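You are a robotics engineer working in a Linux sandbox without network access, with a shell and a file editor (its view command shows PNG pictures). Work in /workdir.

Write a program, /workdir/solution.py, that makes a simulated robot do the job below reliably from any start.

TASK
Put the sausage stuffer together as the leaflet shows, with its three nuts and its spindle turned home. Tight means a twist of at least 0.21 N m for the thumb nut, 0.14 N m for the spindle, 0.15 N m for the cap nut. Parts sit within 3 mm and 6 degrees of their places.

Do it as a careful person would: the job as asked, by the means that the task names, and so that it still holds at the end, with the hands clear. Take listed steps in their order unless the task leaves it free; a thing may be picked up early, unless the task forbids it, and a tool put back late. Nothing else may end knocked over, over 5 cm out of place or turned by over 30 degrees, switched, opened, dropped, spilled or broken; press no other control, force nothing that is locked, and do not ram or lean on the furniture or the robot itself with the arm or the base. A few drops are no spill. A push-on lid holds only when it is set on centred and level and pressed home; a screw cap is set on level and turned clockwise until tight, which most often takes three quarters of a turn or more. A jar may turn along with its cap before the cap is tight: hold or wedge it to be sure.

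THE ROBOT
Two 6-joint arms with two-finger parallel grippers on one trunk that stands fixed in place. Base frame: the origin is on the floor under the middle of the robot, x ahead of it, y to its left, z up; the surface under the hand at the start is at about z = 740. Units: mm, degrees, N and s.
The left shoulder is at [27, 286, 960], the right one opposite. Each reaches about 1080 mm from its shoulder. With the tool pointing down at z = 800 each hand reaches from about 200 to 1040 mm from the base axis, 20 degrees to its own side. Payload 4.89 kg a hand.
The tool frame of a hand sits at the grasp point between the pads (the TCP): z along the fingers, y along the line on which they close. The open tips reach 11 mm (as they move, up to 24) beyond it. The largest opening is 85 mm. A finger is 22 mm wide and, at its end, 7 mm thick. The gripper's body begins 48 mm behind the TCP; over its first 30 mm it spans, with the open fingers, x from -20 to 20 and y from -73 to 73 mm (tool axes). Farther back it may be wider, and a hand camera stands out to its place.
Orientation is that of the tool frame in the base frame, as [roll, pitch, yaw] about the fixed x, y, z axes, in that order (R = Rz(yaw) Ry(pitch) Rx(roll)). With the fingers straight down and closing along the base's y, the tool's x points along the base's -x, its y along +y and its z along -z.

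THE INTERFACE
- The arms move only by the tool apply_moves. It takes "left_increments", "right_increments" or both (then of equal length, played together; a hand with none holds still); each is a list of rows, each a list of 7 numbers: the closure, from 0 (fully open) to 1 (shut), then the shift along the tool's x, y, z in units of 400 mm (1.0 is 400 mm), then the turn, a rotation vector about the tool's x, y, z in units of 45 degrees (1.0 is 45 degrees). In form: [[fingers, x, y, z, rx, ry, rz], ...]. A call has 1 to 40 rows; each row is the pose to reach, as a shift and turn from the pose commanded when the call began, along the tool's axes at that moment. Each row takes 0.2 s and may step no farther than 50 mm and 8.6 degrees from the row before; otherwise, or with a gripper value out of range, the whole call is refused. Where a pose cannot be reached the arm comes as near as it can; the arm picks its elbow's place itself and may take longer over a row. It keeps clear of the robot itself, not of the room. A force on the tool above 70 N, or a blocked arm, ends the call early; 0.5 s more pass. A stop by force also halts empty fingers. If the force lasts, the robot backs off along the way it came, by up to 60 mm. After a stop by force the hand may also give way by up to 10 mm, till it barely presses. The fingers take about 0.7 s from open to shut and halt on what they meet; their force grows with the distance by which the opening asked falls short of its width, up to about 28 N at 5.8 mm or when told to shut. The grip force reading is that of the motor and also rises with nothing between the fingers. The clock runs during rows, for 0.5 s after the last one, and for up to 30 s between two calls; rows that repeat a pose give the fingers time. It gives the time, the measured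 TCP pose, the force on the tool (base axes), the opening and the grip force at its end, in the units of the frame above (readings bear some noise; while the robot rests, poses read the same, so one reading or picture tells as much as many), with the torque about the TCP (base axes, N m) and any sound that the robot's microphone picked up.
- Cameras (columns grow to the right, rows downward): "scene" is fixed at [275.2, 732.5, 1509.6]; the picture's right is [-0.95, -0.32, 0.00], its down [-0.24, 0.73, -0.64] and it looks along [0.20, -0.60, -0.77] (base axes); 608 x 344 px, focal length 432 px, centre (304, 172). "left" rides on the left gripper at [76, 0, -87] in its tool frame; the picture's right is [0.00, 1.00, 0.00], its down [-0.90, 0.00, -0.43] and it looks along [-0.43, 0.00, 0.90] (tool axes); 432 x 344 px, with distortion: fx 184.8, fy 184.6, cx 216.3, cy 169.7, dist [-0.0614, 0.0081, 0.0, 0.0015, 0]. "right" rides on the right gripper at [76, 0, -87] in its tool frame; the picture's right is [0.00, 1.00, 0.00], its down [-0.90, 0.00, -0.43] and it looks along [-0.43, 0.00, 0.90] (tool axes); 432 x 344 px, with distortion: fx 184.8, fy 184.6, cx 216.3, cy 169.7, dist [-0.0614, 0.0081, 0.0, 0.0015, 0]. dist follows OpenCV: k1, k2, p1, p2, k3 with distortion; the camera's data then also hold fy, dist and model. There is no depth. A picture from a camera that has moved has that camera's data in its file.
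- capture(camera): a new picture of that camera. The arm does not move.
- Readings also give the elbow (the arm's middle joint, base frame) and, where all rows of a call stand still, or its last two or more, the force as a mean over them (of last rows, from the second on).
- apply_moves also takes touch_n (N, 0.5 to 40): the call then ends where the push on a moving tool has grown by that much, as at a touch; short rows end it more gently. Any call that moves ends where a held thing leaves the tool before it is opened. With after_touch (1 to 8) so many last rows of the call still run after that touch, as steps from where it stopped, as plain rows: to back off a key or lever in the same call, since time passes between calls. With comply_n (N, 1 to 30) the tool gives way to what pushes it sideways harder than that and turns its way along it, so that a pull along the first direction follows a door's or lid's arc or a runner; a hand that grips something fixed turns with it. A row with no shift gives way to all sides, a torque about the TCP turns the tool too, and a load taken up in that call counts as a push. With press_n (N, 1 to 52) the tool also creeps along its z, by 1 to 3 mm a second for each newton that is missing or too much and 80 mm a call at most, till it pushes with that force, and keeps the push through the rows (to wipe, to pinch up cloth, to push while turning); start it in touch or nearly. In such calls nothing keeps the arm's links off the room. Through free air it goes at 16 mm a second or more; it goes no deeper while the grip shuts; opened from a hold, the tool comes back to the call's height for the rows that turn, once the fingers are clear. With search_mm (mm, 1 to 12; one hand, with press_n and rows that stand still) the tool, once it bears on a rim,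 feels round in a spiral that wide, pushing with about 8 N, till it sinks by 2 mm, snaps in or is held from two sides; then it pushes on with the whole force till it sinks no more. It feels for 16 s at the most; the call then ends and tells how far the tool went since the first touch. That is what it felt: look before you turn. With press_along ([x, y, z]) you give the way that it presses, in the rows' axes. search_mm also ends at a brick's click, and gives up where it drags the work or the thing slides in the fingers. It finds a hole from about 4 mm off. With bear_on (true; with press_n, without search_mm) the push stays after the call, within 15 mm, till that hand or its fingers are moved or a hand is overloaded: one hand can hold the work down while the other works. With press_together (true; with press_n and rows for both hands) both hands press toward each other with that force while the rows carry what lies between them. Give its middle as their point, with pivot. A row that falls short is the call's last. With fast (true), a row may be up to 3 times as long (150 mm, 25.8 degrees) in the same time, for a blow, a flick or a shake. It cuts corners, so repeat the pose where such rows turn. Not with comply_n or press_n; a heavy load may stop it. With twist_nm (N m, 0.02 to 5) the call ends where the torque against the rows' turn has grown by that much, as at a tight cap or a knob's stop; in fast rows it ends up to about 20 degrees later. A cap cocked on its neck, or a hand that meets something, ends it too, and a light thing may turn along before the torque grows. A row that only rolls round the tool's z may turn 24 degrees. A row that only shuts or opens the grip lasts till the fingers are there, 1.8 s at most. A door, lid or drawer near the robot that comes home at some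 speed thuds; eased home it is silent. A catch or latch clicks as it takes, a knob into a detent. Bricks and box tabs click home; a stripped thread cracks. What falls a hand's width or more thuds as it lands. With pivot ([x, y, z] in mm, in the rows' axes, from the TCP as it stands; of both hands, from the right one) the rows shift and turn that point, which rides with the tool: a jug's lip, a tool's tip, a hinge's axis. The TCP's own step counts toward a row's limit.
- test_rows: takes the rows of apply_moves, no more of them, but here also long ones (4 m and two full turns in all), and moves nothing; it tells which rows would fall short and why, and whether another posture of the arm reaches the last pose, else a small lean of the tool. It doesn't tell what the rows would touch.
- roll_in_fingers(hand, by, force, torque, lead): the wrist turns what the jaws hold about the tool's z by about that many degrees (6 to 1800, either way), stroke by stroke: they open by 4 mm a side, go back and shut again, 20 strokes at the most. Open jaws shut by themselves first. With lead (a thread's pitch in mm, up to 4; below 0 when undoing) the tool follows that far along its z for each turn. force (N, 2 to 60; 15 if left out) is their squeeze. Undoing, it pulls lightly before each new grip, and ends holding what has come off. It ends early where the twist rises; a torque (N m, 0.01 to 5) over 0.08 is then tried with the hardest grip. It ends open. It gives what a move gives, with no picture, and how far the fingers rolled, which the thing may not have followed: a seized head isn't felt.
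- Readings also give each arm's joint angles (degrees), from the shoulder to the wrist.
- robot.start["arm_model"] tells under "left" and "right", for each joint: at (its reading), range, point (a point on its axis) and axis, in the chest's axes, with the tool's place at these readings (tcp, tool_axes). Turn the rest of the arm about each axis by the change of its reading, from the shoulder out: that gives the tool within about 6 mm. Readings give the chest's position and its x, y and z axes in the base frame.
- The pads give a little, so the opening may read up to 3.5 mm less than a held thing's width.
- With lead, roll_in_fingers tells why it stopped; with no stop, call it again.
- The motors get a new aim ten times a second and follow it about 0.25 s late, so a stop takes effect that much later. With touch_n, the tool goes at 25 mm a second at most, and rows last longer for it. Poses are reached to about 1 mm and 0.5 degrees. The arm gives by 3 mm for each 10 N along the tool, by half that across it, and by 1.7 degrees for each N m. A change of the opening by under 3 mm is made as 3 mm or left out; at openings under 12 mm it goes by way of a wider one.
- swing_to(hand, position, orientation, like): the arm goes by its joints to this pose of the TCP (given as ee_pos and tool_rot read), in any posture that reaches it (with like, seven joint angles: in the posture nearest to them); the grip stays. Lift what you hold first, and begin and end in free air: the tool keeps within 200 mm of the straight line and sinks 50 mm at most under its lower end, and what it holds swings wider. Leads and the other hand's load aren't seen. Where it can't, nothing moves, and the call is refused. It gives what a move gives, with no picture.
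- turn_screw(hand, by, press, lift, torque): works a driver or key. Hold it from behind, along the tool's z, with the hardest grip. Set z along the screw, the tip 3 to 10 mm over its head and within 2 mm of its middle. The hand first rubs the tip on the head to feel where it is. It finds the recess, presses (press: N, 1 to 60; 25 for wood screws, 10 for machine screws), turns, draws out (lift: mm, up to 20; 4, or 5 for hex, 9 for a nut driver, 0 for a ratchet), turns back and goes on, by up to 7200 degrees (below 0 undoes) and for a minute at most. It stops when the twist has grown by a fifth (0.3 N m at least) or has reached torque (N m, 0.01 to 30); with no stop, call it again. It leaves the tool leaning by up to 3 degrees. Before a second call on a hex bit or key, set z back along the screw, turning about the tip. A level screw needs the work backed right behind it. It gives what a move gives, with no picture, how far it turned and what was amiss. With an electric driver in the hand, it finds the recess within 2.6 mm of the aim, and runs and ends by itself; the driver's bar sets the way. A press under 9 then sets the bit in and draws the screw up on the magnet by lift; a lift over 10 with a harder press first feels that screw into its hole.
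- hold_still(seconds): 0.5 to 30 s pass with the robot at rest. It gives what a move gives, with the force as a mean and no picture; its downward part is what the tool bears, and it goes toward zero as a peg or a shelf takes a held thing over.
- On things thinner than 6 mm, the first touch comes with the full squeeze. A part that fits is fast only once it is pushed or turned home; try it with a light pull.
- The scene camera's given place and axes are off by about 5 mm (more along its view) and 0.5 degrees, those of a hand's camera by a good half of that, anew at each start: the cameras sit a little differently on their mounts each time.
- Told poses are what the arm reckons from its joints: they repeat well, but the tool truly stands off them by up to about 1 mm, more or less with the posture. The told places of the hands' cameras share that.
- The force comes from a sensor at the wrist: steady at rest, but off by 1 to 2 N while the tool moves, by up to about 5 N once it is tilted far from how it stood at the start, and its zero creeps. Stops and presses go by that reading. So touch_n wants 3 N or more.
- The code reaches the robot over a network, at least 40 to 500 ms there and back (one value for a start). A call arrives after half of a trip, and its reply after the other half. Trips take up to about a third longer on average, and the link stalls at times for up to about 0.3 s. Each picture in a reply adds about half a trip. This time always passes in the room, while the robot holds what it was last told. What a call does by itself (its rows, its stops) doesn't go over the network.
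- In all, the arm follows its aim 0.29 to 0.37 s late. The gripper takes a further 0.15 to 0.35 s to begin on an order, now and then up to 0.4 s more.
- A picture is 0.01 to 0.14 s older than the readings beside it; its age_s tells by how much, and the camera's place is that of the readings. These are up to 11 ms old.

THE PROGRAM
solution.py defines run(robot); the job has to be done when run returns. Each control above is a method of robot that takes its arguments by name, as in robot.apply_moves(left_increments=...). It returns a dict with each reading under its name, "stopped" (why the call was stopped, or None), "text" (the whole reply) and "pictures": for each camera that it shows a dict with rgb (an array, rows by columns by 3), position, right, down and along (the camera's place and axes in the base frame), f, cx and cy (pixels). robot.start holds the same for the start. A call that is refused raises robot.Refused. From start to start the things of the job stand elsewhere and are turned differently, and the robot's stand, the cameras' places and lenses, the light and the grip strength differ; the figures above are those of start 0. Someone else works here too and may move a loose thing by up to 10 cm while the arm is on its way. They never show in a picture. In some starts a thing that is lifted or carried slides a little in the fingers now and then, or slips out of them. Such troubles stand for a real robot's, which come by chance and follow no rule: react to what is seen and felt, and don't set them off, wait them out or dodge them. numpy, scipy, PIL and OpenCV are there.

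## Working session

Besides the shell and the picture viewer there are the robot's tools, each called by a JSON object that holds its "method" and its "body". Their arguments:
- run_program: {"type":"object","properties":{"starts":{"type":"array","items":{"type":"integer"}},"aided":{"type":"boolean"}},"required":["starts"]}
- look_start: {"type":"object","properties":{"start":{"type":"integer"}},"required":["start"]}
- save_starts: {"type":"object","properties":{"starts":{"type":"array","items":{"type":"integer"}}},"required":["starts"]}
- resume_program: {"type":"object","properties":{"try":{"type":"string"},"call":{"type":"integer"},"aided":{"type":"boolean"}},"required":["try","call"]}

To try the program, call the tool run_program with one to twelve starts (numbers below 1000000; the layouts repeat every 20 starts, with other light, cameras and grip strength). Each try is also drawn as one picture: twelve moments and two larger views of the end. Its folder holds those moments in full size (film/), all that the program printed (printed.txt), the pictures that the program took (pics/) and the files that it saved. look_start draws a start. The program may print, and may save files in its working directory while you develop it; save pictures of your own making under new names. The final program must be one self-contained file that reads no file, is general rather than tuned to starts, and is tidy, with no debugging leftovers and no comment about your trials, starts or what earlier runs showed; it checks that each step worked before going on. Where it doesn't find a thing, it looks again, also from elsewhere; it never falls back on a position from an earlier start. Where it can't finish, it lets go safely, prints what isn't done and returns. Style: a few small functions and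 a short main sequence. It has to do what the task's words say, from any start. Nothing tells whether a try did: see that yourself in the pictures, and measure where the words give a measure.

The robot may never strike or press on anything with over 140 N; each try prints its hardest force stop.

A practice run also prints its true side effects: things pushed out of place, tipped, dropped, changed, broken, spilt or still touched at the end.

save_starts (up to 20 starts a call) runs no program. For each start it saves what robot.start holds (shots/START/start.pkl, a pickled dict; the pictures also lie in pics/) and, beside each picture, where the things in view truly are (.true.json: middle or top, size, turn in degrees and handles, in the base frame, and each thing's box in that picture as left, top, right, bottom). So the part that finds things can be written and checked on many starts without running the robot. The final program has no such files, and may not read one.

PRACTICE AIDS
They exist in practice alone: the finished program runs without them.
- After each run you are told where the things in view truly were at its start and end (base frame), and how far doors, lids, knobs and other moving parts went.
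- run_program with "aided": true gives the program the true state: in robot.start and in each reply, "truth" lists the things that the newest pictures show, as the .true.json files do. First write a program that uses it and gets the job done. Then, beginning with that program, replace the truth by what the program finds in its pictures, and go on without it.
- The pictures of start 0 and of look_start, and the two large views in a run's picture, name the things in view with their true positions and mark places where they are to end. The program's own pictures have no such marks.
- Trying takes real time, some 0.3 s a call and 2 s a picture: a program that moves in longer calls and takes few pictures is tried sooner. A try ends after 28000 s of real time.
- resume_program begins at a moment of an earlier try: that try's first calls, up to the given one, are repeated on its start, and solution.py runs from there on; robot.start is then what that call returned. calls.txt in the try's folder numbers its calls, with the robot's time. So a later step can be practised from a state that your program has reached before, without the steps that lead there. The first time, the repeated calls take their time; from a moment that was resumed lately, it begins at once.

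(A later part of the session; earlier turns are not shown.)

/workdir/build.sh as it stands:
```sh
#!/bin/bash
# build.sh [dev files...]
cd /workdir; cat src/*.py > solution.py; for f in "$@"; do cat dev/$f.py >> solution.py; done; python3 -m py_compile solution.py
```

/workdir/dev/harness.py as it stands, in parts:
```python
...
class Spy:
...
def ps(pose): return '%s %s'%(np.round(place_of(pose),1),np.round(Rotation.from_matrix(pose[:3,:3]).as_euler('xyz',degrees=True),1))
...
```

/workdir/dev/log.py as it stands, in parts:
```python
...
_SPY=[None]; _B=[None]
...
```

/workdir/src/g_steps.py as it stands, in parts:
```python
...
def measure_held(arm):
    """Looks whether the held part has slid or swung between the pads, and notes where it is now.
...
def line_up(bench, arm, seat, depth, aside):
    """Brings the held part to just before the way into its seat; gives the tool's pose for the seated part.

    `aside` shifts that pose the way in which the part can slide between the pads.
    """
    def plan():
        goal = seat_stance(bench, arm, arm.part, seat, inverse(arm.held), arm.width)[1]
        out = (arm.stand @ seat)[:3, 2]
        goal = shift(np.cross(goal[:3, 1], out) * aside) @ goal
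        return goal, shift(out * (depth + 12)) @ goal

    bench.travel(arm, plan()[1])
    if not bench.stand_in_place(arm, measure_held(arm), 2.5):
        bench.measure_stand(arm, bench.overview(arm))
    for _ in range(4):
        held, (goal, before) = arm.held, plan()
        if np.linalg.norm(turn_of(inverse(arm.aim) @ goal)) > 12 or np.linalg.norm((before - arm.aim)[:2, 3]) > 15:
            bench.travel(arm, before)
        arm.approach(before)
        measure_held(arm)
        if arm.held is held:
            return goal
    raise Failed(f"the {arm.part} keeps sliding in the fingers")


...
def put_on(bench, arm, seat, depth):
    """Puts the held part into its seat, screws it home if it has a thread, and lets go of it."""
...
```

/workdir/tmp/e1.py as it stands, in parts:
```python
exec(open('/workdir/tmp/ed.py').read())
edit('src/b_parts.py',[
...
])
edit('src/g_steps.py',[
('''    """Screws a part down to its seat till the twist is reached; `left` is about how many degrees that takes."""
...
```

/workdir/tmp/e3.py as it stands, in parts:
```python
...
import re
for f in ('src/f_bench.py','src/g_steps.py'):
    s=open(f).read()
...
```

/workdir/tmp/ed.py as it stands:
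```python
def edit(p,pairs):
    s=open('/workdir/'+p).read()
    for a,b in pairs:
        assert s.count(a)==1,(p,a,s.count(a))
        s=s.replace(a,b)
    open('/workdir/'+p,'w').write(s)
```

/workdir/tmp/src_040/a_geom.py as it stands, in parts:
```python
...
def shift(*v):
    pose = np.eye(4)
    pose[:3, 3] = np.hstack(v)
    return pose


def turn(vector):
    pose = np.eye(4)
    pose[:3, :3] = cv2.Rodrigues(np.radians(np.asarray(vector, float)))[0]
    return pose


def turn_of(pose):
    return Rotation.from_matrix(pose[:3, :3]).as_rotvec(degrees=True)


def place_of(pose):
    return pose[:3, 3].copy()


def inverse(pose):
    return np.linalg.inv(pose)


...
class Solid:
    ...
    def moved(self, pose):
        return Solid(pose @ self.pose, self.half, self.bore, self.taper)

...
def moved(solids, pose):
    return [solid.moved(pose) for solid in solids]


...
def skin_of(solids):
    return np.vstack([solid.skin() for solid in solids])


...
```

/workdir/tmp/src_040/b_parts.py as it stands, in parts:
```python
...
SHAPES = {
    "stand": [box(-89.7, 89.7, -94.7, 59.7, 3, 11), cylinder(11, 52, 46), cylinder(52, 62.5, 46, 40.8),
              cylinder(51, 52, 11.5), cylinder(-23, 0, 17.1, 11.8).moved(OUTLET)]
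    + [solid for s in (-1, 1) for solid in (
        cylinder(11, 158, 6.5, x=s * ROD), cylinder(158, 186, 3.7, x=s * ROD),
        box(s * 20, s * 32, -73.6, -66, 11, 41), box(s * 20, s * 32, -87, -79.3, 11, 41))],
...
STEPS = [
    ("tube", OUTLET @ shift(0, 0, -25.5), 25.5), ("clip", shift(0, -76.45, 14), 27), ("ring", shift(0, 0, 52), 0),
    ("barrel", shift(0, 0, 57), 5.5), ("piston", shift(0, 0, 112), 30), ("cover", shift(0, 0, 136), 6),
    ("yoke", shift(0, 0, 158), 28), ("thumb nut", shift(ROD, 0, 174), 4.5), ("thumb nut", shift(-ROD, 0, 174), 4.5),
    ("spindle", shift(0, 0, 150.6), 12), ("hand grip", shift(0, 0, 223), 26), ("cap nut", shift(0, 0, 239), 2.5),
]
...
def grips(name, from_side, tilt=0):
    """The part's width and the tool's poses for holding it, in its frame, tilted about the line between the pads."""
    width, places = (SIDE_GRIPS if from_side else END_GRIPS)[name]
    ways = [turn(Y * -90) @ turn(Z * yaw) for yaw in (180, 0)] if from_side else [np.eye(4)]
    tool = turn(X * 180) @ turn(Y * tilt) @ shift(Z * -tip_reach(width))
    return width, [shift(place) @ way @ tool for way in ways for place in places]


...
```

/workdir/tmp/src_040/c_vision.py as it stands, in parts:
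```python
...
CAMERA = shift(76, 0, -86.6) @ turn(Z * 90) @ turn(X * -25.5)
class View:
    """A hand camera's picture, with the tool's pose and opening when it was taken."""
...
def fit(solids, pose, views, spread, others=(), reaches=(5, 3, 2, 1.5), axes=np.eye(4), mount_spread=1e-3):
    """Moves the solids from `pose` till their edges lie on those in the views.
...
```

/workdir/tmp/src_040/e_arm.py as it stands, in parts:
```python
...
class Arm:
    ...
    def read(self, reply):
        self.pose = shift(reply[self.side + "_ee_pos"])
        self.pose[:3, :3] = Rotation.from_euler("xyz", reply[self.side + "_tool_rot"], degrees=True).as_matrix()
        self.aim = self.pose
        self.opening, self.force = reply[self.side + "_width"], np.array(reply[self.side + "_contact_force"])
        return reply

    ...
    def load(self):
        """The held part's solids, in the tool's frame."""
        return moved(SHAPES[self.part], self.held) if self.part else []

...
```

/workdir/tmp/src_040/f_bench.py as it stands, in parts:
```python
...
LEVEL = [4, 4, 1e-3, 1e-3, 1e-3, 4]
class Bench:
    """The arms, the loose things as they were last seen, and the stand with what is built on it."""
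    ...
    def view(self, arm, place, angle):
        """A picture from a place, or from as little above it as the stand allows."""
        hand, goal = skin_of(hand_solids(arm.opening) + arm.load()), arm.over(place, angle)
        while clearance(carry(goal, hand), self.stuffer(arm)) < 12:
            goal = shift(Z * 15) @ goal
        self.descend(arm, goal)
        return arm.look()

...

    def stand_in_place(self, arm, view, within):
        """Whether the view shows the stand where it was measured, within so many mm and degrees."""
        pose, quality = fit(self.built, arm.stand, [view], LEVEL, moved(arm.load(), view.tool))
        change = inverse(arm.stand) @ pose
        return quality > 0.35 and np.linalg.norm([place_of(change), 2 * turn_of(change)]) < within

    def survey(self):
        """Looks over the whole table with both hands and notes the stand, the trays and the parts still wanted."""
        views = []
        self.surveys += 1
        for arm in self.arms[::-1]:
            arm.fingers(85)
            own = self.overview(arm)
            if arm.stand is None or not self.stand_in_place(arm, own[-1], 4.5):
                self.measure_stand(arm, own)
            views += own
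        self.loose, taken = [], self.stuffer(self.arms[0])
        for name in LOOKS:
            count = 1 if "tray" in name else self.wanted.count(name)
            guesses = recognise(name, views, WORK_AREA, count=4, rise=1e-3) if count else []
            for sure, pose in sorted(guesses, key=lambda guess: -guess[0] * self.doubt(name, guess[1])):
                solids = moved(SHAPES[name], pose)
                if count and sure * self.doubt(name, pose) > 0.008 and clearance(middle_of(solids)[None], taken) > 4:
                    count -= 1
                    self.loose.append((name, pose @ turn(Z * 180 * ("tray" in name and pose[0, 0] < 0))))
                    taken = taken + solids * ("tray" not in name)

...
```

{"method": "resume_program", "body": {"try": "040_start116", "call": 452, "aided": true}}

```text
start 116: the program ran to its end; ended at 1477 s after 29 calls; force stops 0; side effects: none; picture: runs/045_start116/film.png
truly, at the start (base frame, mm): stuffer stand middle [461.0, 256.0, 833.0], turned -73.0 degrees; sealing ring middle [345.0, 585.0, 754.0], turned -90.0 degrees; filled barrel middle [475.0, 553.0, 786.0], turned -109.0 degrees; piston middle [325.0, 46.0, 763.0], turned -90.0 degrees; barrel cover middle [515.0, 44.0, 755.0], turned -90.0 degrees; yoke middle [467.0, -224.0, 748.0], turned 176.0 degrees; hand grip middle [418.0, 50.0, 752.0], turned -90.0 degrees; stuffing tube middle [483.0, 461.0, 764.0], turned -90.0 degrees; locking clip middle [345.0, 460.0, 773.0], turned -90.0 degrees; thumb nut middle [316.0, -49.0, 750.0], turned -90.0 degrees; thumb nut middle [284.0, -116.0, 750.0], turned -13.0 degrees; spindle middle [378.0, -54.0, 756.0], turned -174.0 degrees; cap nut middle [546.0, -31.0, 752.0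], turned -50.0 degrees; sausage stuffer leaflet middle [723.0, 339.0, 873.0], turned -95.0 degrees; barrel tray middle [430.0, 525.0, 752.0], turned -90.0 degrees; spindle tray middle [421.0, -24.0, 753.0], turned -90.0 degrees
truly, at the end (base frame, mm): stuffer stand middle [463.0, 257.0, 833.0], turned -73.0 degrees; filled barrel middle [479.0, 262.0, 839.0], turned -153.0 degrees; piston middle [479.0, 262.0, 871.0], turned -91.0 degrees; barrel cover middle [479.0, 262.0, 887.0], turned -80.0 degrees; yoke middle [479.0, 262.0, 906.0], turned -73.0 degrees; hand grip middle [418.0, 50.0, 752.0], turned -90.0 degrees; stuffing tube middle [388.0, 234.0, 771.0], turned -74.0 degrees; locking clip middle [406.0, 239.0, 783.0], turned 107.0 degrees; thumb nut middle [499.0, 199.0, 921.0], turned -108.0 degrees; thumb nut middle [460.0, 325.0, 921.0], turned 29.0 degrees; spindle middle [479.0, 262.0, 950.0], turned 176.0 degrees; cap nut middle [546.0, -31.0, 752.0], turned -50.0 degrees; sausage stuffer leaflet middle [723.0, 339.0, 873.0], turned -95.0 degrees; barrel tray middle [430.0, 525.0, 752.0], turned -90.0 degrees; salt shaker middle [700.0, -520.0, 898.0], turned -90.0 degrees; spindle tray middle [421.0, -24.0, 753.0], turned -90.0 degrees
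[19 1450s]   fit measure_stand stand q0.66 d [-2.4 -0.4  0. ] [0.  0.  0.8] err[-0.8 -0.2  0. ] tilt0 3
[22 1458s]   held spindle q0.75 [ 2.6 -0.1  7.6] [-0.  2.  0.] err[ 0.2 -0.2  0.5] tilt3 (was [ 1.1 -0.2  8.1])
[22 1458s]   fit stand_in_place stand q0.66 d [0.1 0.2 0. ] [ 0.  0. -0.] err[-0.8  0.1  0. ] tilt0 1
[25 1466s]   held spindle q0.78 [ 0.  -0.1  1.1] [ 0.   0.6 -0. ] err[ 0.5 -0.1 -0.6] tilt1 (was [ 0.  -0.   0.6])
    #26 apply left {'touch_n': 5} p=[478.1, 262.5, 993.4] f=[-0.7, 0.0, 1.3] t=[0.04, -0.04, -0.01] w=25.8 :: stopped in row 1 (left hand): touch
[26 1469s]   push_in True left [ 0.2 -0.4 -0.1] angle 3 gap 30.0
    #27 apply left {'press_n': 4} p=[479.2, 262.9, 992.7] f=[-0.7, 4.0, 2.4] t=[-0.03, 0.03, 0.0] w=25.8 :: 
    #28 apply left {'touch_n': 4} p=[479.2, 262.8, 992.7] f=[0.0, 3.9, 0.1] t=[0.0, 0.01, -0.01] w=25.8 :: stopped in row 1 (left hand): touch
CAUGHT
```

```bash
cd /workdir && cat > dev/t1.py <<'E'
def old_view(arm,folder,n):
    import json
    j=json.load(open(f'/workdir/runs/{folder}/pics/{n}.json')); j['rgb']=np.ascontiguousarray(cv2.imread(f'/workdir/runs/{folder}/pics/{n}.png')[:,:,::-1])
    cam=np.eye(4); cam[:3,:3]=Rotation.from_matrix(np.array([j['right'],j['down'],j['along']]).T).as_matrix(); cam[:3,3]=j['position']
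    return View(j,arm.mount,cam@inverse(CAMERA),85)
def run(robot):
    _SPY[0]=robot=Spy(robot); bench=Bench(robot); _B[0]=bench
    arm=bench.arms[0]
    views=[old_view(arm,'040_start116',n+'_left') for n in('042','045','047')]
    arm.stand,q=fit(bench.built,shift(477.7,261,740)@turn(Z*-73),views,LEVEL,reaches=(7,5,4,3,2,1.5,1.5),mount_spread=[4,4,6,.5,.5,.5])
    print(ps(arm.stand),arm.mount)
    for name,seat,_ in STEPS[:9]: bench.built+=moved(SHAPES[name],seat); bench.wanted.remove(name)
    bench.top=skin_of(bench.built)[:,2].max()
    w,(grip,*_)=grips('spindle',False)
    arm.closure=1-(w-9)/85; arm.part,arm.held,arm.width='spindle',inverse(grip),arm.opening
    name,seat,depth=STEPS[9]
    global tighten
    tighten=lambda *a: print('CAUGHT')
    try: put_on(bench,arm,seat,depth)
    except Failed as e: print(e)
E
./build.sh harness log t1
```

```text
(no output)
```

{"method": "resume_program", "body": {"try": "040_start116", "call": 441, "aided": true}}

```text
start 116: the program ran to its end; ended at 1482 s after 36 calls; force stops 0; side effects: none; picture: runs/046_start116/film.png
truly, at the start (base frame, mm): stuffer stand middle [461.0, 256.0, 833.0], turned -73.0 degrees; sealing ring middle [345.0, 585.0, 754.0], turned -90.0 degrees; filled barrel middle [475.0, 553.0, 786.0], turned -109.0 degrees; piston middle [325.0, 46.0, 763.0], turned -90.0 degrees; barrel cover middle [515.0, 44.0, 755.0], turned -90.0 degrees; yoke middle [467.0, -224.0, 748.0], turned 176.0 degrees; hand grip middle [418.0, 50.0, 752.0], turned -90.0 degrees; stuffing tube middle [483.0, 461.0, 764.0], turned -90.0 degrees; locking clip middle [345.0, 460.0, 773.0], turned -90.0 degrees; thumb nut middle [316.0, -49.0, 750.0], turned -90.0 degrees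; thumb nut middle [284.0, -116.0, 750.0], turned -13.0 degrees; spindle middle [378.0, -54.0, 756.0], turned -174.0 degrees; cap nut middle [546.0, -31.0, 752.0], turned -50.0 degrees; sausage stuffer leaflet middle [723.0, 339.0, 873.0], turned -95.0 degrees; barrel tray middle [430.0, 525.0, 752.0], turned -90.0 degrees; spindle tray middle [421.0, -24.0, 753.0], turned -90.0 degrees
truly, at the end (base frame, mm): stuffer stand middle [463.0, 257.0, 833.0], turned -73.0 degrees; filled barrel middle [479.0, 261.0, 839.0], turned -153.0 degrees; piston middle [479.0, 262.0, 871.0], turned -91.0 degrees; barrel cover middle [479.0, 262.0, 887.0], turned -80.0 degrees; yoke middle [479.0, 262.0, 906.0], turned -73.0 degrees; hand grip middle [418.0, 50.0, 752.0], turned -90.0 degrees; stuffing tube middle [388.0, 234.0, 771.0], turned -74.0 degrees; locking clip middle [406.0, 239.0, 783.0], turned 107.0 degrees; thumb nut middle [499.0, 199.0, 921.0], turned -108.0 degrees; thumb nut middle [460.0, 325.0, 921.0], turned 29.0 degrees; spindle middle [479.0, 262.0, 950.0], turned 176.0 degrees; cap nut middle [546.0, -31.0, 752.0], turned -50.0 degrees; sausage stuffer leaflet middle [723.0, 339.0, 873.0], turned -95.0 degrees; barrel tray middle [430.0, 525.0, 752.0], turned -90.0 degrees; salt shaker middle [700.0, -520.0, 898.0], turned -90.0 degrees; spindle tray middle [421.0, -24.0, 753.0], turned -90.0 degrees
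 0. ] tilt0 3
[477.9 260.2 740. ] [  0.    0.  -72.8] [ 1.3   2.7  -7.41 -0.01 -0.15 -0.12]
[3 1395s]   held spindle q0.66 [-0.2 -0.8  0.7] [ 1.   0.5 -0. ] err[ 1.2  0.3 -0.5] tilt3 (was [0.6 0.3 0.2])
[3 1395s]   fit stand_in_place stand q0.65 d [1.7 1.6 0. ] [ 0.   0.  -0.1] err[-0.1 -0.4  0. ] tilt0 1
[8 1406s]   held spindle q0.69 [ 0.4 -1.2  0.8] [ 1.2  1.  -0. ] err[ 0.9  0.8 -1.3] tilt3 (was [ 0.4  0.9 -0.4])
    #9 apply left {'touch_n': 5} p=[477.5, 259.9, 997.2] f=[1.3, -0.5, 0.5] t=[0.01, -0.03, -0.03] w=27.7 :: stopped in row 1 (left hand): touch
    #10 apply left {'press_n': 8} p=[477.8, 260.0, 997.2] f=[-0.3, 0.3, 7.1] t=[0.01, 0.11, -0.04] w=27.7 :: 
[10 1412s]   push_in False left [  0.1   0.2 -11.5] angle 3 gap 30.0
[14 1417s]   held spindle q0.65 [ 0.7 -0.9  0.8] [ 1.   1.4 -0. ] err[ 0.9 -0.2 -1.4] tilt3 (was [ 0.4 -0.2 -0.6])
[14 1417s]   fit stand_in_place stand q0.67 d [1.5 1.6 0. ] [0.  0.  0.1] err[-0.3 -0.4  0. ] tilt0 1
[19 1428s]   held spindle q0.61 [ 0.4 -0.9  0.9] [ 1.   1.1 -0. ] err[ 0.4  0.5 -1.1] tilt3 (was [-0.1  0.5 -0.2])
    #20 apply left {'touch_n': 5} p=[478.5, 260.4, 997.4] f=[0.9, -0.4, 0.7] t=[0.0, -0.07, -0.02] w=27.7 :: stopped in row 1 (left hand): touch
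    #21 apply left {'press_n': 8} p=[478.4, 260.3, 997.4] f=[1.2, 0.6, 7.0] t=[0.04, -0.02, -0.03] w=27.7 :: 
    #22 apply left {'press_n': 9, 'search_mm': 4} p=[478.5, 260.9, 997.0] f=[1.1, -0.1, 6.8] t=[-0.06, -0.08, -0.03] w=27.7 :: the left tool went since the first touch: [0.3, 0.7, -0.3]
[22 1451s]   push_in False left [ -0.6  -0.7 -11.3] angle 3 gap 30.0
[26 1457s]   held spindle q0.83 [3.1 0.2 0.7] [-0.1  3.9  0. ] err[ 1.2 -0.4 -1.7] tilt5 (was [ 1.  -0.4 -0.9])
[26 1457s]   fit stand_in_place stand q0.64 d [1.5 1.5 0. ] [0.  0.  0.1] err[-0.3 -0.5  0. ] tilt0 1
[31 1468s]   held spindle q0.84 [ 0.1 -0.1 -0.4] [ 0.  -0.2 -0. ] err[ 0.7 -0.8 -0.8] tilt0 (was [ 1.  -0.7 -1.2])
    #32 apply left {'touch_n': 5} p=[477.1, 260.2, 995.1] f=[-0.6, 1.0, -2.1] t=[0.04, 0.02, -0.04] w=27.7 :: stopped in row 1 (left hand): touch
    #33 apply left {'press_n': 8} p=[477.3, 262.1, 986.1] f=[-0.8, 7.7, 6.9] t=[0.26, -0.03, 0.0] w=27.4 :: 
[33 1474s]   push_in True left [ 0.  -2.   0.3] angle 3 gap 30.0
    #34 apply left {'press_n': 4} p=[479.5, 263.2, 985.4] f=[-6.0, 6.4, 2.8] t=[-0.05, -0.03, -0.01] w=27.4 :: 
    #35 apply left {'touch_n': 4} p=[479.5, 263.2, 985.4] f=[-4.0, 3.1, 0.1] t=[0.04, 0.06, -0.02] w=27.4 :: stopped in row 1 (left hand): touch
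CAUGHT
```

```bash
cd /workdir && python - <<'E'
import re,glob,numpy as np
rows=[]
for f in sorted(glob.glob('runs/0[23][0-9]_start*/printed.txt')):
    if int(f[5:8])<23: continue
    prev=''
    for l in open(f):
        m=re.search(r'fit stand_in_place stand q([\d.]+) d \[(.*?)\] \[(.*?)\]',l)
        if m and 'held' in prev or m and 'clip' in prev:
            d=np.array(m[2].split(),float); t=np.array(m[3].split(),float)
            rows.append((np.linalg.norm([d,2*t]),float(m[1]),f[5:-12],prev.split()[3] if 'held' in prev else 'clip',d[:2],t[2]))
        prev=l
v=np.array([r[0] for r in rows]); print(len(v),np.percentile(v,[50,75,90,95,98]).round(2),[(t,round((v>t).mean(),3)) for t in (1,1.2,1.5,1.8,2,2.5)])
import collections
by=collections.defaultdict(list)
for r in rows: by[r[2]].append(round(r[0],1))
for k,x in by.items():
    if max(x)>1.4: print(k,*x)
E
```

```text
351 [0.67 1.12 1.66 2.25 3.8 ] [(1, np.float64(0.293)), (1.2, np.float64(0.217)), (1.5, np.float64(0.142)), (1.8, np.float64(0.091)), (2, np.float64(0.083)), (2.5, np.float64(0.04))]
023_start10 1.3 0.3 0.6 0.5 1.1 0.5 0.4 2.0 0.7 0.6 0.9 0.5 0.2
023_start14 0.6 0.7 0.7 0.9 0.8 1.2 1.6 1.0 1.2 1.0 1.2 0.9 1.0
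023_start4 0.4 0.3 0.5 1.7 0.8 1.2 0.6 0.6 0.4 1.5 1.6 0.5 0.4 0.6
023_start6 1.3 3.2 2.3 3.0 3.5 2.0 2.3 2.9 3.5 4.1 2.2 2.5
023_start7 6.6 0.9 0.8 0.7 0.5 1.2 0.5 0.7 0.4 0.9 0.3 0.5 0.7
026_start48 1.2 2.2 1.5 2.1 1.8 1.9 2.1 1.6 1.6 1.6 1.5 1.1 2.2
026_start49 0.6 1.5 1.6 2.3 1.4 1.2 1.3 1.1 1.6 1.5 1.4 1.2
026_start51 0.7 1.5 1.0 2.1 1.3 1.3 1.3 1.4 0.8 1.7 1.5 1.1 0.8
026_start53 5.6 3.5 0.6 2.2 3.8 0.5 0.5 0.9 0.9 0.6 0.4 0.4
026_start57 1.9 0.5 0.6 0.4 0.6 1.0 0.5 1.0 0.5 0.6 0.9 0.6
028_start60 5.4 1.0 0.6 0.7 0.4 0.6 1.2 1.1 0.7 0.3 0.5 0.6
028_start62 0.3 0.6 0.6 0.7 1.0 0.9 0.3 0.8 1.6 0.0 0.7 0.7
028_start66 0.6 1.8 1.9 1.1 1.2 1.7 2.1 2.2 1.0 1.6 1.2 1.4 0.8
028_start72 5.7 0.4 0.4 0.5 0.6 0.7 1.6 1.0 0.3 0.8 0.4 0.6
032_start82 4.3 0.8 0.3 0.8 1.1 0.9 0.9 0.8 0.7 0.9 0.6 0.6 0.2 0.7 0.5 0.5
033_start87 1.4 0.2 0.2 3.9 0.2 0.2 0.4 0.4 0.7 0.1 0.9 0.3
```

```bash
cd /workdir && for r in 026_start48 026_start49 026_start51 028_start66 023_start6; do echo == $r; grep -h "fit stand_in_place\|fit measure_stand" runs/$r/printed.txt | sed -E 's/^\[([0-9]+) [0-9]+s\] +fit (stand_in_place|measure_stand) stand/\1 \2/; s/stand_in_place/chk/; s/measure_stand/MEAS/; s/ +/ /g; s/ tilt0.*//' | tr '\n' ';' | cut -c1-1300; echo; done
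```

```text
== 026_start48
18 MEAS q0.70 d [-0.7 -4.3 0. ] [ 0. 0. -0.2] err[-0.1 0. 0. ];37 MEAS q0.72 d [-0.8 -0.5 0. ] [ 0. 0. -0.2] err[-0.5 0.2 0. ];57 chk q0.62 d [ 0.1 -1.2 0. ] [ 0. 0. -0.1] err[-0.3 -1. 0. ];91 chk q0.71 d [-0.1 -1.8 0. ] [0. 0. 0.6] err[0.2 0.4 0. ];121 chk q0.64 d [-0.4 -1.1 0. ] [0. 0. 0.5] err[-0.1 1.1 0. ];152 chk q0.63 d [ 0.7 -0.9 0. ] [0. 0. 0.9] err[1. 1.2 0. ];183 chk q0.69 d [-0.8 -0.8 0. ] [0. 0. 0.7] err[-0.2 1.2 0. ];209 chk q0.66 d [-1. -1.2 0. ] [0. 0. 0.5] err[-0.3 0.8 0. ];240 chk q0.71 d [-1.2 -1.4 0. ] [0. 0. 0.5] err[-0.5 0.6 0. ];282 chk q0.67 d [-0.6 -1.1 0. ] [0. 0. 0.5] err[-0.2 0. 0. ];315 chk q0.69 d [-0.6 -1.3 0. ] [0. 0. 0.3] err[ 0.2 -0.3 0. ];348 chk q0.68 d [-0.9 -1.1 0. ] [0. 0. 0.4] err[-0.1 -0.1 0. ];409 chk q0.64 d [-0.5 -1. 0. ] [0. 0. 0.5] err[-0.2 0.2 0. ];446 chk q0.66 d [-0.8 -0.5 0. ] [0. 0. 0.3] err[-0. 0.5 0. ];479 chk q0.65 d [-1.4 -1.3 0. ] [0. 0. 0.5] err[-0.6 -0.3 0. ];

== 026_start49
18 MEAS q0.64 d [-3.4 -0. 0. ] [ 0. 0. -0.] err[ 0.1 -0.3 0. ];37 MEAS q0.71 d [-0.3 3.9 0. ] [0. 0. 0.5] err[-0.1 -0.6 0. ];56 chk q0.74 d [-0.3 0.5 0. ] [ 0. 0. -0.1] err[-0.4 -0.1 0. ];90 chk q0.75 d [0.2 0.9 0. ] [ 0. 0. -0.6] err[0.1 0.5 0. ];118 chk q0.66 d [-0.5 0.6 0. ] [ 0. 0. -0.7] err[-0.6 0.2 0. ];148 chk q0.63 d [-0.5 -0. 0. ] [ 0. 0. -1.1] err[-0.7 -0.3 0. ];184 chk q0.62 d [-0.3 0.6 0. ] [ 0. 0. -0.6] err[-0.3 0.5 0. ];214 chk q0.62 d [-0.5 0.5 0. ] [ 0. 0. -0.5] err[-0.5 0.3 0. ];246 chk q0.58 d [0.7 0.5 0. ] [ 0. 0. -0.5] err[0.7 0.4 0. ];275 chk q0.59 d [-0.2 0.9 0. ] [ 0. 0. -0.3] err[-0.2 0.7 0. ];308 chk q0.60 d [0.2 0.8 0. ] [ 0. 0. -0.7] err[0.2 0.7 0. ];373 chk q0.65 d [-0.1 0.5 0. ] [ 0. 0. -0.7] err[-0.2 0.1 0. ];408 chk q0.60 d [-0.1 1.1 0. ] [ 0. 0. -0.4] err[-0. 0.9 0. ];441 chk q0.58 d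 [0.4 0.6 0. ] [ 0. 0. -0.5] err[0.4 0.5 0. ];

== 026_start51
18 MEAS q0.72 d [-1.1 -2.9 0. ] [ 0. 0. -0.2] err[-0.3 -0.1 0. ];37 MEAS q0.55 d [-1.2 1.9 0. ] [0. 0. 0.1] err[-0.1 -0.2 0. ];77 chk q0.69 d [1. 0. 0.] [0. 0. 0.2] err[ 0.7 -0.1 0. ];87 chk q0.54 d [ 0.6 -0. 0. ] [ 0. 0. -0.4] err[ 0.5 -0.1 0. ];107 chk q0.57 d [0.3 0.3 0. ] [ 0. 0. -0.3] err[0.1 0.2 0. ];141 chk q0.58 d [ 1.5 -0.3 0. ] [0. 0. 0.] err[0.4 0.5 0. ];173 chk q0.56 d [1. 0.2 0. ] [0. 0. 0.1] err[-0.1 1. 0. ];204 chk q0.58 d [ 0.8 -1.7 0. ] [ 0. 0. -0.5] err[-0.3 -0.7 0. ];240 chk q0.67 d [ 0.8 -0.3 0. ] [0. 0. 0.5] err[-0.5 0.5 0. ];270 chk q0.68 d [0.9 0.1 0. ] [0. 0. 0.5] err[-0.4 0.9 0. ];297 chk q0.64 d [ 1.1 -0.5 0. ] [0. 0. 0.3] err[-0.2 0.4 0. ];329 chk q0.67 d [ 0.8 -0.1 0. ] [0. 0. 0.6] err[-0.5 0.6 0. ];364 chk q0.67 d [ 0.2 -0.7 0. ] [0. 0. 0.2] err[-1.1 0.2 0. ];423 chk q0.56 d [ 0.6 -1.5 0. ] [ 0. 0. -0.2] err[-0.6 -0.6 0. ];434 chk q0.55 d [ 0.8 -1.1 0. ] [ 0. 0. -0.3] err[-0.3 -0.2 0. ];479 chk q0.65 d [ 0.7 -0.1 0. ] [0. 0. 0.4] err[-0.6 0.7 0. ];512 chk q0.63 d [ 0.5 -0.3 0. ] [0. 0. 0.3] err[-0.8 0.6 0. ];

== 028_start66
18 MEAS q0.70 d [-1.9 -0.4 0. ] [0. 0. 0.2] err[-0.1 -0.1 0. ];37 MEAS q0.72 d [-2.3 3.5 0. ] [0. 0. 0.2] err[-0.2 -0.2 0. ];56 chk q0.77 d [ 0.4 -0.1 0. ] [ 0. 0. -0.2] err[ 0.2 -0.3 0. ];89 chk q0.69 d [ 1.4 -1. 0. ] [0. 0. 0.2] err[ 0.1 -0.2 0. ];122 chk q0.66 d [ 1.6 -1. 0. ] [ 0. 0. -0.1] err[ 0.3 -0.2 0. ];153 chk q0.65 d [ 0.8 -0.1 0. ] [0. 0. 0.4] err[-0.4 0.6 0. ];190 chk q0.65 d [ 0.9 -0.7 0. ] [0. 0. 0.1] err[-0.2 0.2 0. ];218 chk q0.64 d [ 1.4 -0.9 0. ] [0. 0. 0.] err[0.3 0.1 0. ];245 chk q0.65 d [1. 0.4 0. ] [0. 0. 0.9] err[-0.2 1.1 0. ];258 chk q0.65 d [0.9 0.1 0. ] [0. 0. 1.] err[-0.2 0.7 0. ];290 chk q0.65 d [ 0.9 -0.3 0. ] [0. 0. 0.1] err[-0.2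 0.6 0. ];326 chk q0.62 d [ 1.3 -0.9 0. ] [0. 0. 0.1] err[0.2 0. 0. ];383 chk q0.63 d [ 1. -0.6 0. ] [0. 0. 0.1] err[-0.3 0.1 0. ];419 chk q0.65 d [1.1 0.3 0. ] [0. 0. 0.4] err[-0. 1.1 0. ];450 chk q0.61 d [ 0.8 -0. 0. ] [ 0. 0. -0.] err[-0.3 0.9 0. ];

== 023_start6
18 MEAS q0.64 d [-0. -3.1 0. ] [0. 0. 0.4] err[ 0.9 -0.5 0. ];37 MEAS q0.55 d [ 0.2 -5.1 0. ] [ 0. 0. -0.3] err[-0.2 -0.5 0. ];54 chk q0.60 d [ 1.2 -0.3 0. ] [ 0. 0. -0.1] err[ 1. -0.7 0. ];86 chk q0.57 d [ 1.8 -1. 0. ] [0. 0. 1.2] err[0.6 0.2 0. ];118 chk q0.57 d [ 0.4 -0.7 0. ] [0. 0. 1.1] err[-0.9 0.5 0. ];165 chk q0.54 d [ 0.9 -1.3 0. ] [0. 0. 1.3] err[-0.3 -0.2 0. ];198 chk q0.50 d [ 0.6 -0.2 0. ] [0. 0. 1.7] err[-0.7 0.7 0. ];229 chk q0.62 d [ 0.9 -0.9 0. ] [0. 0. 0.8] err[0.7 0.3 0. ];259 chk q0.61 d [ 0.7 -1.3 0. ] [0. 0. 0.9] err[ 0.5 -0.1 0. ];288 chk q0.62 d [ 0.6 -0.2 0. ] [0. 0. 1.4] err[0.4 0.9 0. ];298 chk q0.61 d [ 0.7 -0.5 0. ] [0. 0. 1.7] err[0.5 0.5 0. ];309 chk q0.62 d [1. 0.2 0. ] [0. 0. 2.] err[0.7 1.1 0. ];341 chk q0.59 d [ 0.9 -1.3 0. ] [0. 0. 0.8] err[ 0.7 -0. 0. ];378 chk q0.51 d [ 0.7 -1.3 0. ] [0. 0. 1.] err[ 0.5 -0.1 0. ];432 chk q0.64 d [ 1.5 -0.7 0. ] [0. 0. 0.8] err[1.3 0.5 0. ];445 chk q0.65 d [ 2. -0.9 0. ] [0. 0. 1.2] err[0.8 0.3 0. ];484 chk q0.63 d [ 0.8 -0.4 0. ] [0. 0. 0.9] err[0.6 0.8 0. ];495 chk q0.58 d [ 1.8 -1.2 0. ] [0. 0. 1.1] err[ 0.5 -0. 0. ];531 chk q0.64 d [ 1.2 -1.1 0. ] [0. 0. 0.7] err[1. 0.2 0. ];543 chk q0.62 d [ 1.8 -1.4 0. ] [0. 0. 1.4] err[ 0.6 -0.4 0. ];581 chk q0.63 d [ 1. -1. 0.] [0. 0. 0.8] err[0.8 0.3 0. ];594 chk q0.6
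```

```bash
cd /workdir && python - <<'E'
exec(open('/workdir/tmp/ed.py').read())
edit('src/f_bench.py',[('''    def stand_in_place(self, arm, view, within):
        """Whether the view shows the stand where it was measured, within so many mm and degrees."""
        pose, quality = fit(self.built, arm.stand, [view], LEVEL, moved(arm.load(), view.tool))
        change = inverse(arm.stand) @ pose
        return quality > 0.35 and np.linalg.norm([place_of(change), 2 * turn_of(change)]) < within
''','''    def track_stand(self, arm, view, noise, limit):
        """Follows a creep of the stand that exceeds the view's noise; tells whether it is still within the limit."""
        pose, quality = fit(self.built, arm.stand, [view], LEVEL, moved(arm.load(), view.tool))
        change = inverse(arm.stand) @ pose
        size = np.linalg.norm([place_of(change), 2 * turn_of(change)])
        if quality < 0.35 or size > limit:
            return False
        share = 1 - noise / max(size, noise)
        arm.stand = arm.stand @ shift(place_of(change) * share) @ turn(turn_of(change) * share)
        return True
'''),("not self.stand_in_place(arm, own[-1], 4.5)","not self.track_stand(arm, own[-1], 3.5, 4.5)")])
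edit('src/g_steps.py',[("bench.stand_in_place(arm, measure_held(arm), 2.5)","bench.track_stand(arm, measure_held(arm), 0.9, 3)")])
E
grep -n "stand_in_place" src/* dev/*; ./build.sh harness log t1; awk 'length>120' src/*.py
```

```text
(no output)
```

{"method": "resume_program", "body": {"try": "040_start116", "call": 441, "aided": true}}

```text
start 116: the program ran to its end; ended at 1479 s after 35 calls; force stops 0; side effects: none; picture: runs/047_start116/film.png
truly, at the start (base frame, mm): stuffer stand middle [461.0, 256.0, 833.0], turned -73.0 degrees; sealing ring middle [345.0, 585.0, 754.0], turned -90.0 degrees; filled barrel middle [475.0, 553.0, 786.0], turned -109.0 degrees; piston middle [325.0, 46.0, 763.0], turned -90.0 degrees; barrel cover middle [515.0, 44.0, 755.0], turned -90.0 degrees; yoke middle [467.0, -224.0, 748.0], turned 176.0 degrees; hand grip middle [418.0, 50.0, 752.0], turned -90.0 degrees; stuffing tube middle [483.0, 461.0, 764.0], turned -90.0 degrees; locking clip middle [345.0, 460.0, 773.0], turned -90.0 degrees; thumb nut middle [316.0, -49.0, 750.0], turned -90.0 degrees; thumb nut middle [284.0, -116.0, 750.0], turned -13.0 degrees; spindle middle [378.0, -54.0, 756.0], turned -174.0 degrees; cap nut middle [546.0, -31.0, 752.0], turned -50.0 degrees; sausage stuffer leaflet middle [723.0, 339.0, 873.0], turned -95.0 degrees; barrel tray middle [430.0, 525.0, 752.0], turned -90.0 degrees; spindle tray middle [421.0, -24.0, 753.0], turned -90.0 degrees
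truly, at the end (base frame, mm): stuffer stand middle [463.0, 257.0, 833.0], turned -73.0 degrees; filled barrel middle [479.0, 262.0, 839.0], turned -153.0 degrees; piston middle [479.0, 262.0, 871.0], turned -91.0 degrees; barrel cover middle [479.0, 262.0, 887.0], turned -80.0 degrees; yoke middle [479.0, 262.0, 906.0], turned -73.0 degrees; hand grip middle [418.0, 50.0, 752.0], turned -90.0 degrees; stuffing tube middle [388.0, 234.0, 771.0], turned -74.0 degrees; locking clip middle [406.0, 239.0, 783.0], turned 107.0 degrees; thumb nut middle [499.0, 199.0, 921.0], turned -108.0 degrees; thumb nut middle [460.0, 325.0, 921.0], turned 29.0 degrees; spindle middle [479.0, 262.0, 950.0], turned 176.0 degrees; cap nut middle [546.0, -31.0, 752.0], turned -50.0 degrees; sausage stuffer leaflet middle [723.0, 339.0, 873.0], turned -95.0 degrees; barrel tray middle [430.0, 525.0, 752.0], turned -90.0 degrees; salt shaker middle [700.0, -520.0, 898.0], turned -90.0 degrees; spindle tray middle [421.0, -24.0, 753.0], turned -90.0 degrees
[0 0s]   fit run stand q0.75 d [ 0.2 -0.8  0. ] [0.  0.  0.2] err[-1.8 -2.   0. ] tilt0 3
[477.9 260.2 740. ] [  0.    0.  -72.8] [ 1.3   2.7  -7.41 -0.01 -0.15 -0.12]
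[3 1395s]   held spindle q0.66 [-0.2 -0.8  0.7] [ 1.   0.5 -0. ] err[ 1.3  0.2 -0.4] tilt3 (was [0.7 0.2 0.3])
[3 1395s]   fit track_stand stand q0.65 d [1.5 1.6 0. ] [ 0.   0.  -0.1] err[-0.3 -0.4  0. ] tilt0 1
[8 1407s]   held spindle q0.65 [ 0.2 -1.   0.9] [ 1.1  0.8 -0. ] err[ 0.3  0.4 -1.4] tilt3 (was [-0.2  0.5 -0.5])
    #9 apply left {'touch_n': 5} p=[479.2, 261.5, 997.3] f=[1.3, -0.2, 0.6] t=[0.02, 0.0, -0.03] w=27.7 :: stopped in row 1 (left hand): touch
    #10 apply left {'press_n': 8} p=[479.2, 261.4, 997.3] f=[1.6, 0.6, 6.8] t=[0.05, 0.0, -0.04] w=27.7 :: 
[10 1412s]   push_in False left [ -0.4  -0.3 -11.6] angle 3 gap 30.0
[14 1418s]   held spindle q0.66 [ 1.7 -0.8  0.8] [ 0.9  2.3 -0. ] err[ 0.5  0.2 -1.3] tilt4 (was [ 0.2  0.2 -0.5])
[14 1418s]   fit track_stand stand q0.67 d [0.7 0.4 0. ] [0.  0.  0.2] err[-0.2 -0.7  0. ] tilt0 1
[19 1429s]   held spindle q0.64 [ 1.2 -1.   1.1] [ 1.1  2.  -0. ] err[ 1.2  0.5 -1.4] tilt3 (was [ 0.7  0.6 -0.3])
    #20 apply left {'touch_n': 5} p=[479.1, 261.4, 996.9] f=[1.0, -0.3, 0.5] t=[0.05, -0.05, -0.02] w=27.7 :: stopped in row 1 (left hand): touch
    #21 apply left {'press_n': 8} p=[479.2, 261.2, 996.9] f=[1.2, 0.1, 7.1] t=[0.13, -0.02, -0.02] w=27.7 :: 
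    #22 apply left {'press_n': 9, 'search_mm': 4} p=[477.3, 259.6, 996.9] f=[1.5, -2.9, 5.7] t=[-0.31, 0.0, -0.01] w=27.7 :: the left tool went since the first touch: [-1.8, -1.4, -0.1]
[22 1452s]   push_in False left [  1.5   1.5 -11.2] angle 3 gap 30.0
[26 1457s]   held spindle q0.84 [ 1.9 -0.1  0.3] [ 0.2  2.6 -0. ] err[ 0.8 -0.4 -1.3] tilt3 (was [ 0.5 -0.4 -0.9])
[26 1457s]   fit track_stand stand q0.63 d [0.6 1.  0. ] [ 0.   0.  -0.1] err[-0.3 -0.   0. ] tilt0 1
[31 1468s]   held spindle q0.81 [ 2.3 -0.2  0.1] [ 0.3  2.8 -0. ] err[ 0.9  0.4 -1.2] tilt3 (was [ 0.8  0.4 -1. ])
    #32 apply left {'touch_n': 5} p=[479.9, 262.5, 984.8] f=[-3.3, 2.3, -1.7] t=[0.04, 0.15, -0.04] w=27.7 :: stopped in row 1 (left hand): touch
[32 1471s]   push_in True left [ 1.1 -1.2  0.9] angle 3 gap 30.0
    #33 apply left {'press_n': 4} p=[478.5, 261.8, 984.1] f=[-7.4, -0.4, 1.4] t=[-0.01, 0.02, 0.02] w=27.7 :: 
    #34 apply left {'touch_n': 4} p=[478.5, 261.8, 984.1] f=[-3.9, 0.2, 0.7] t=[-0.09, 0.1, -0.01] w=27.7 :: stopped in row 1 (left hand): touch
CAUGHT
```

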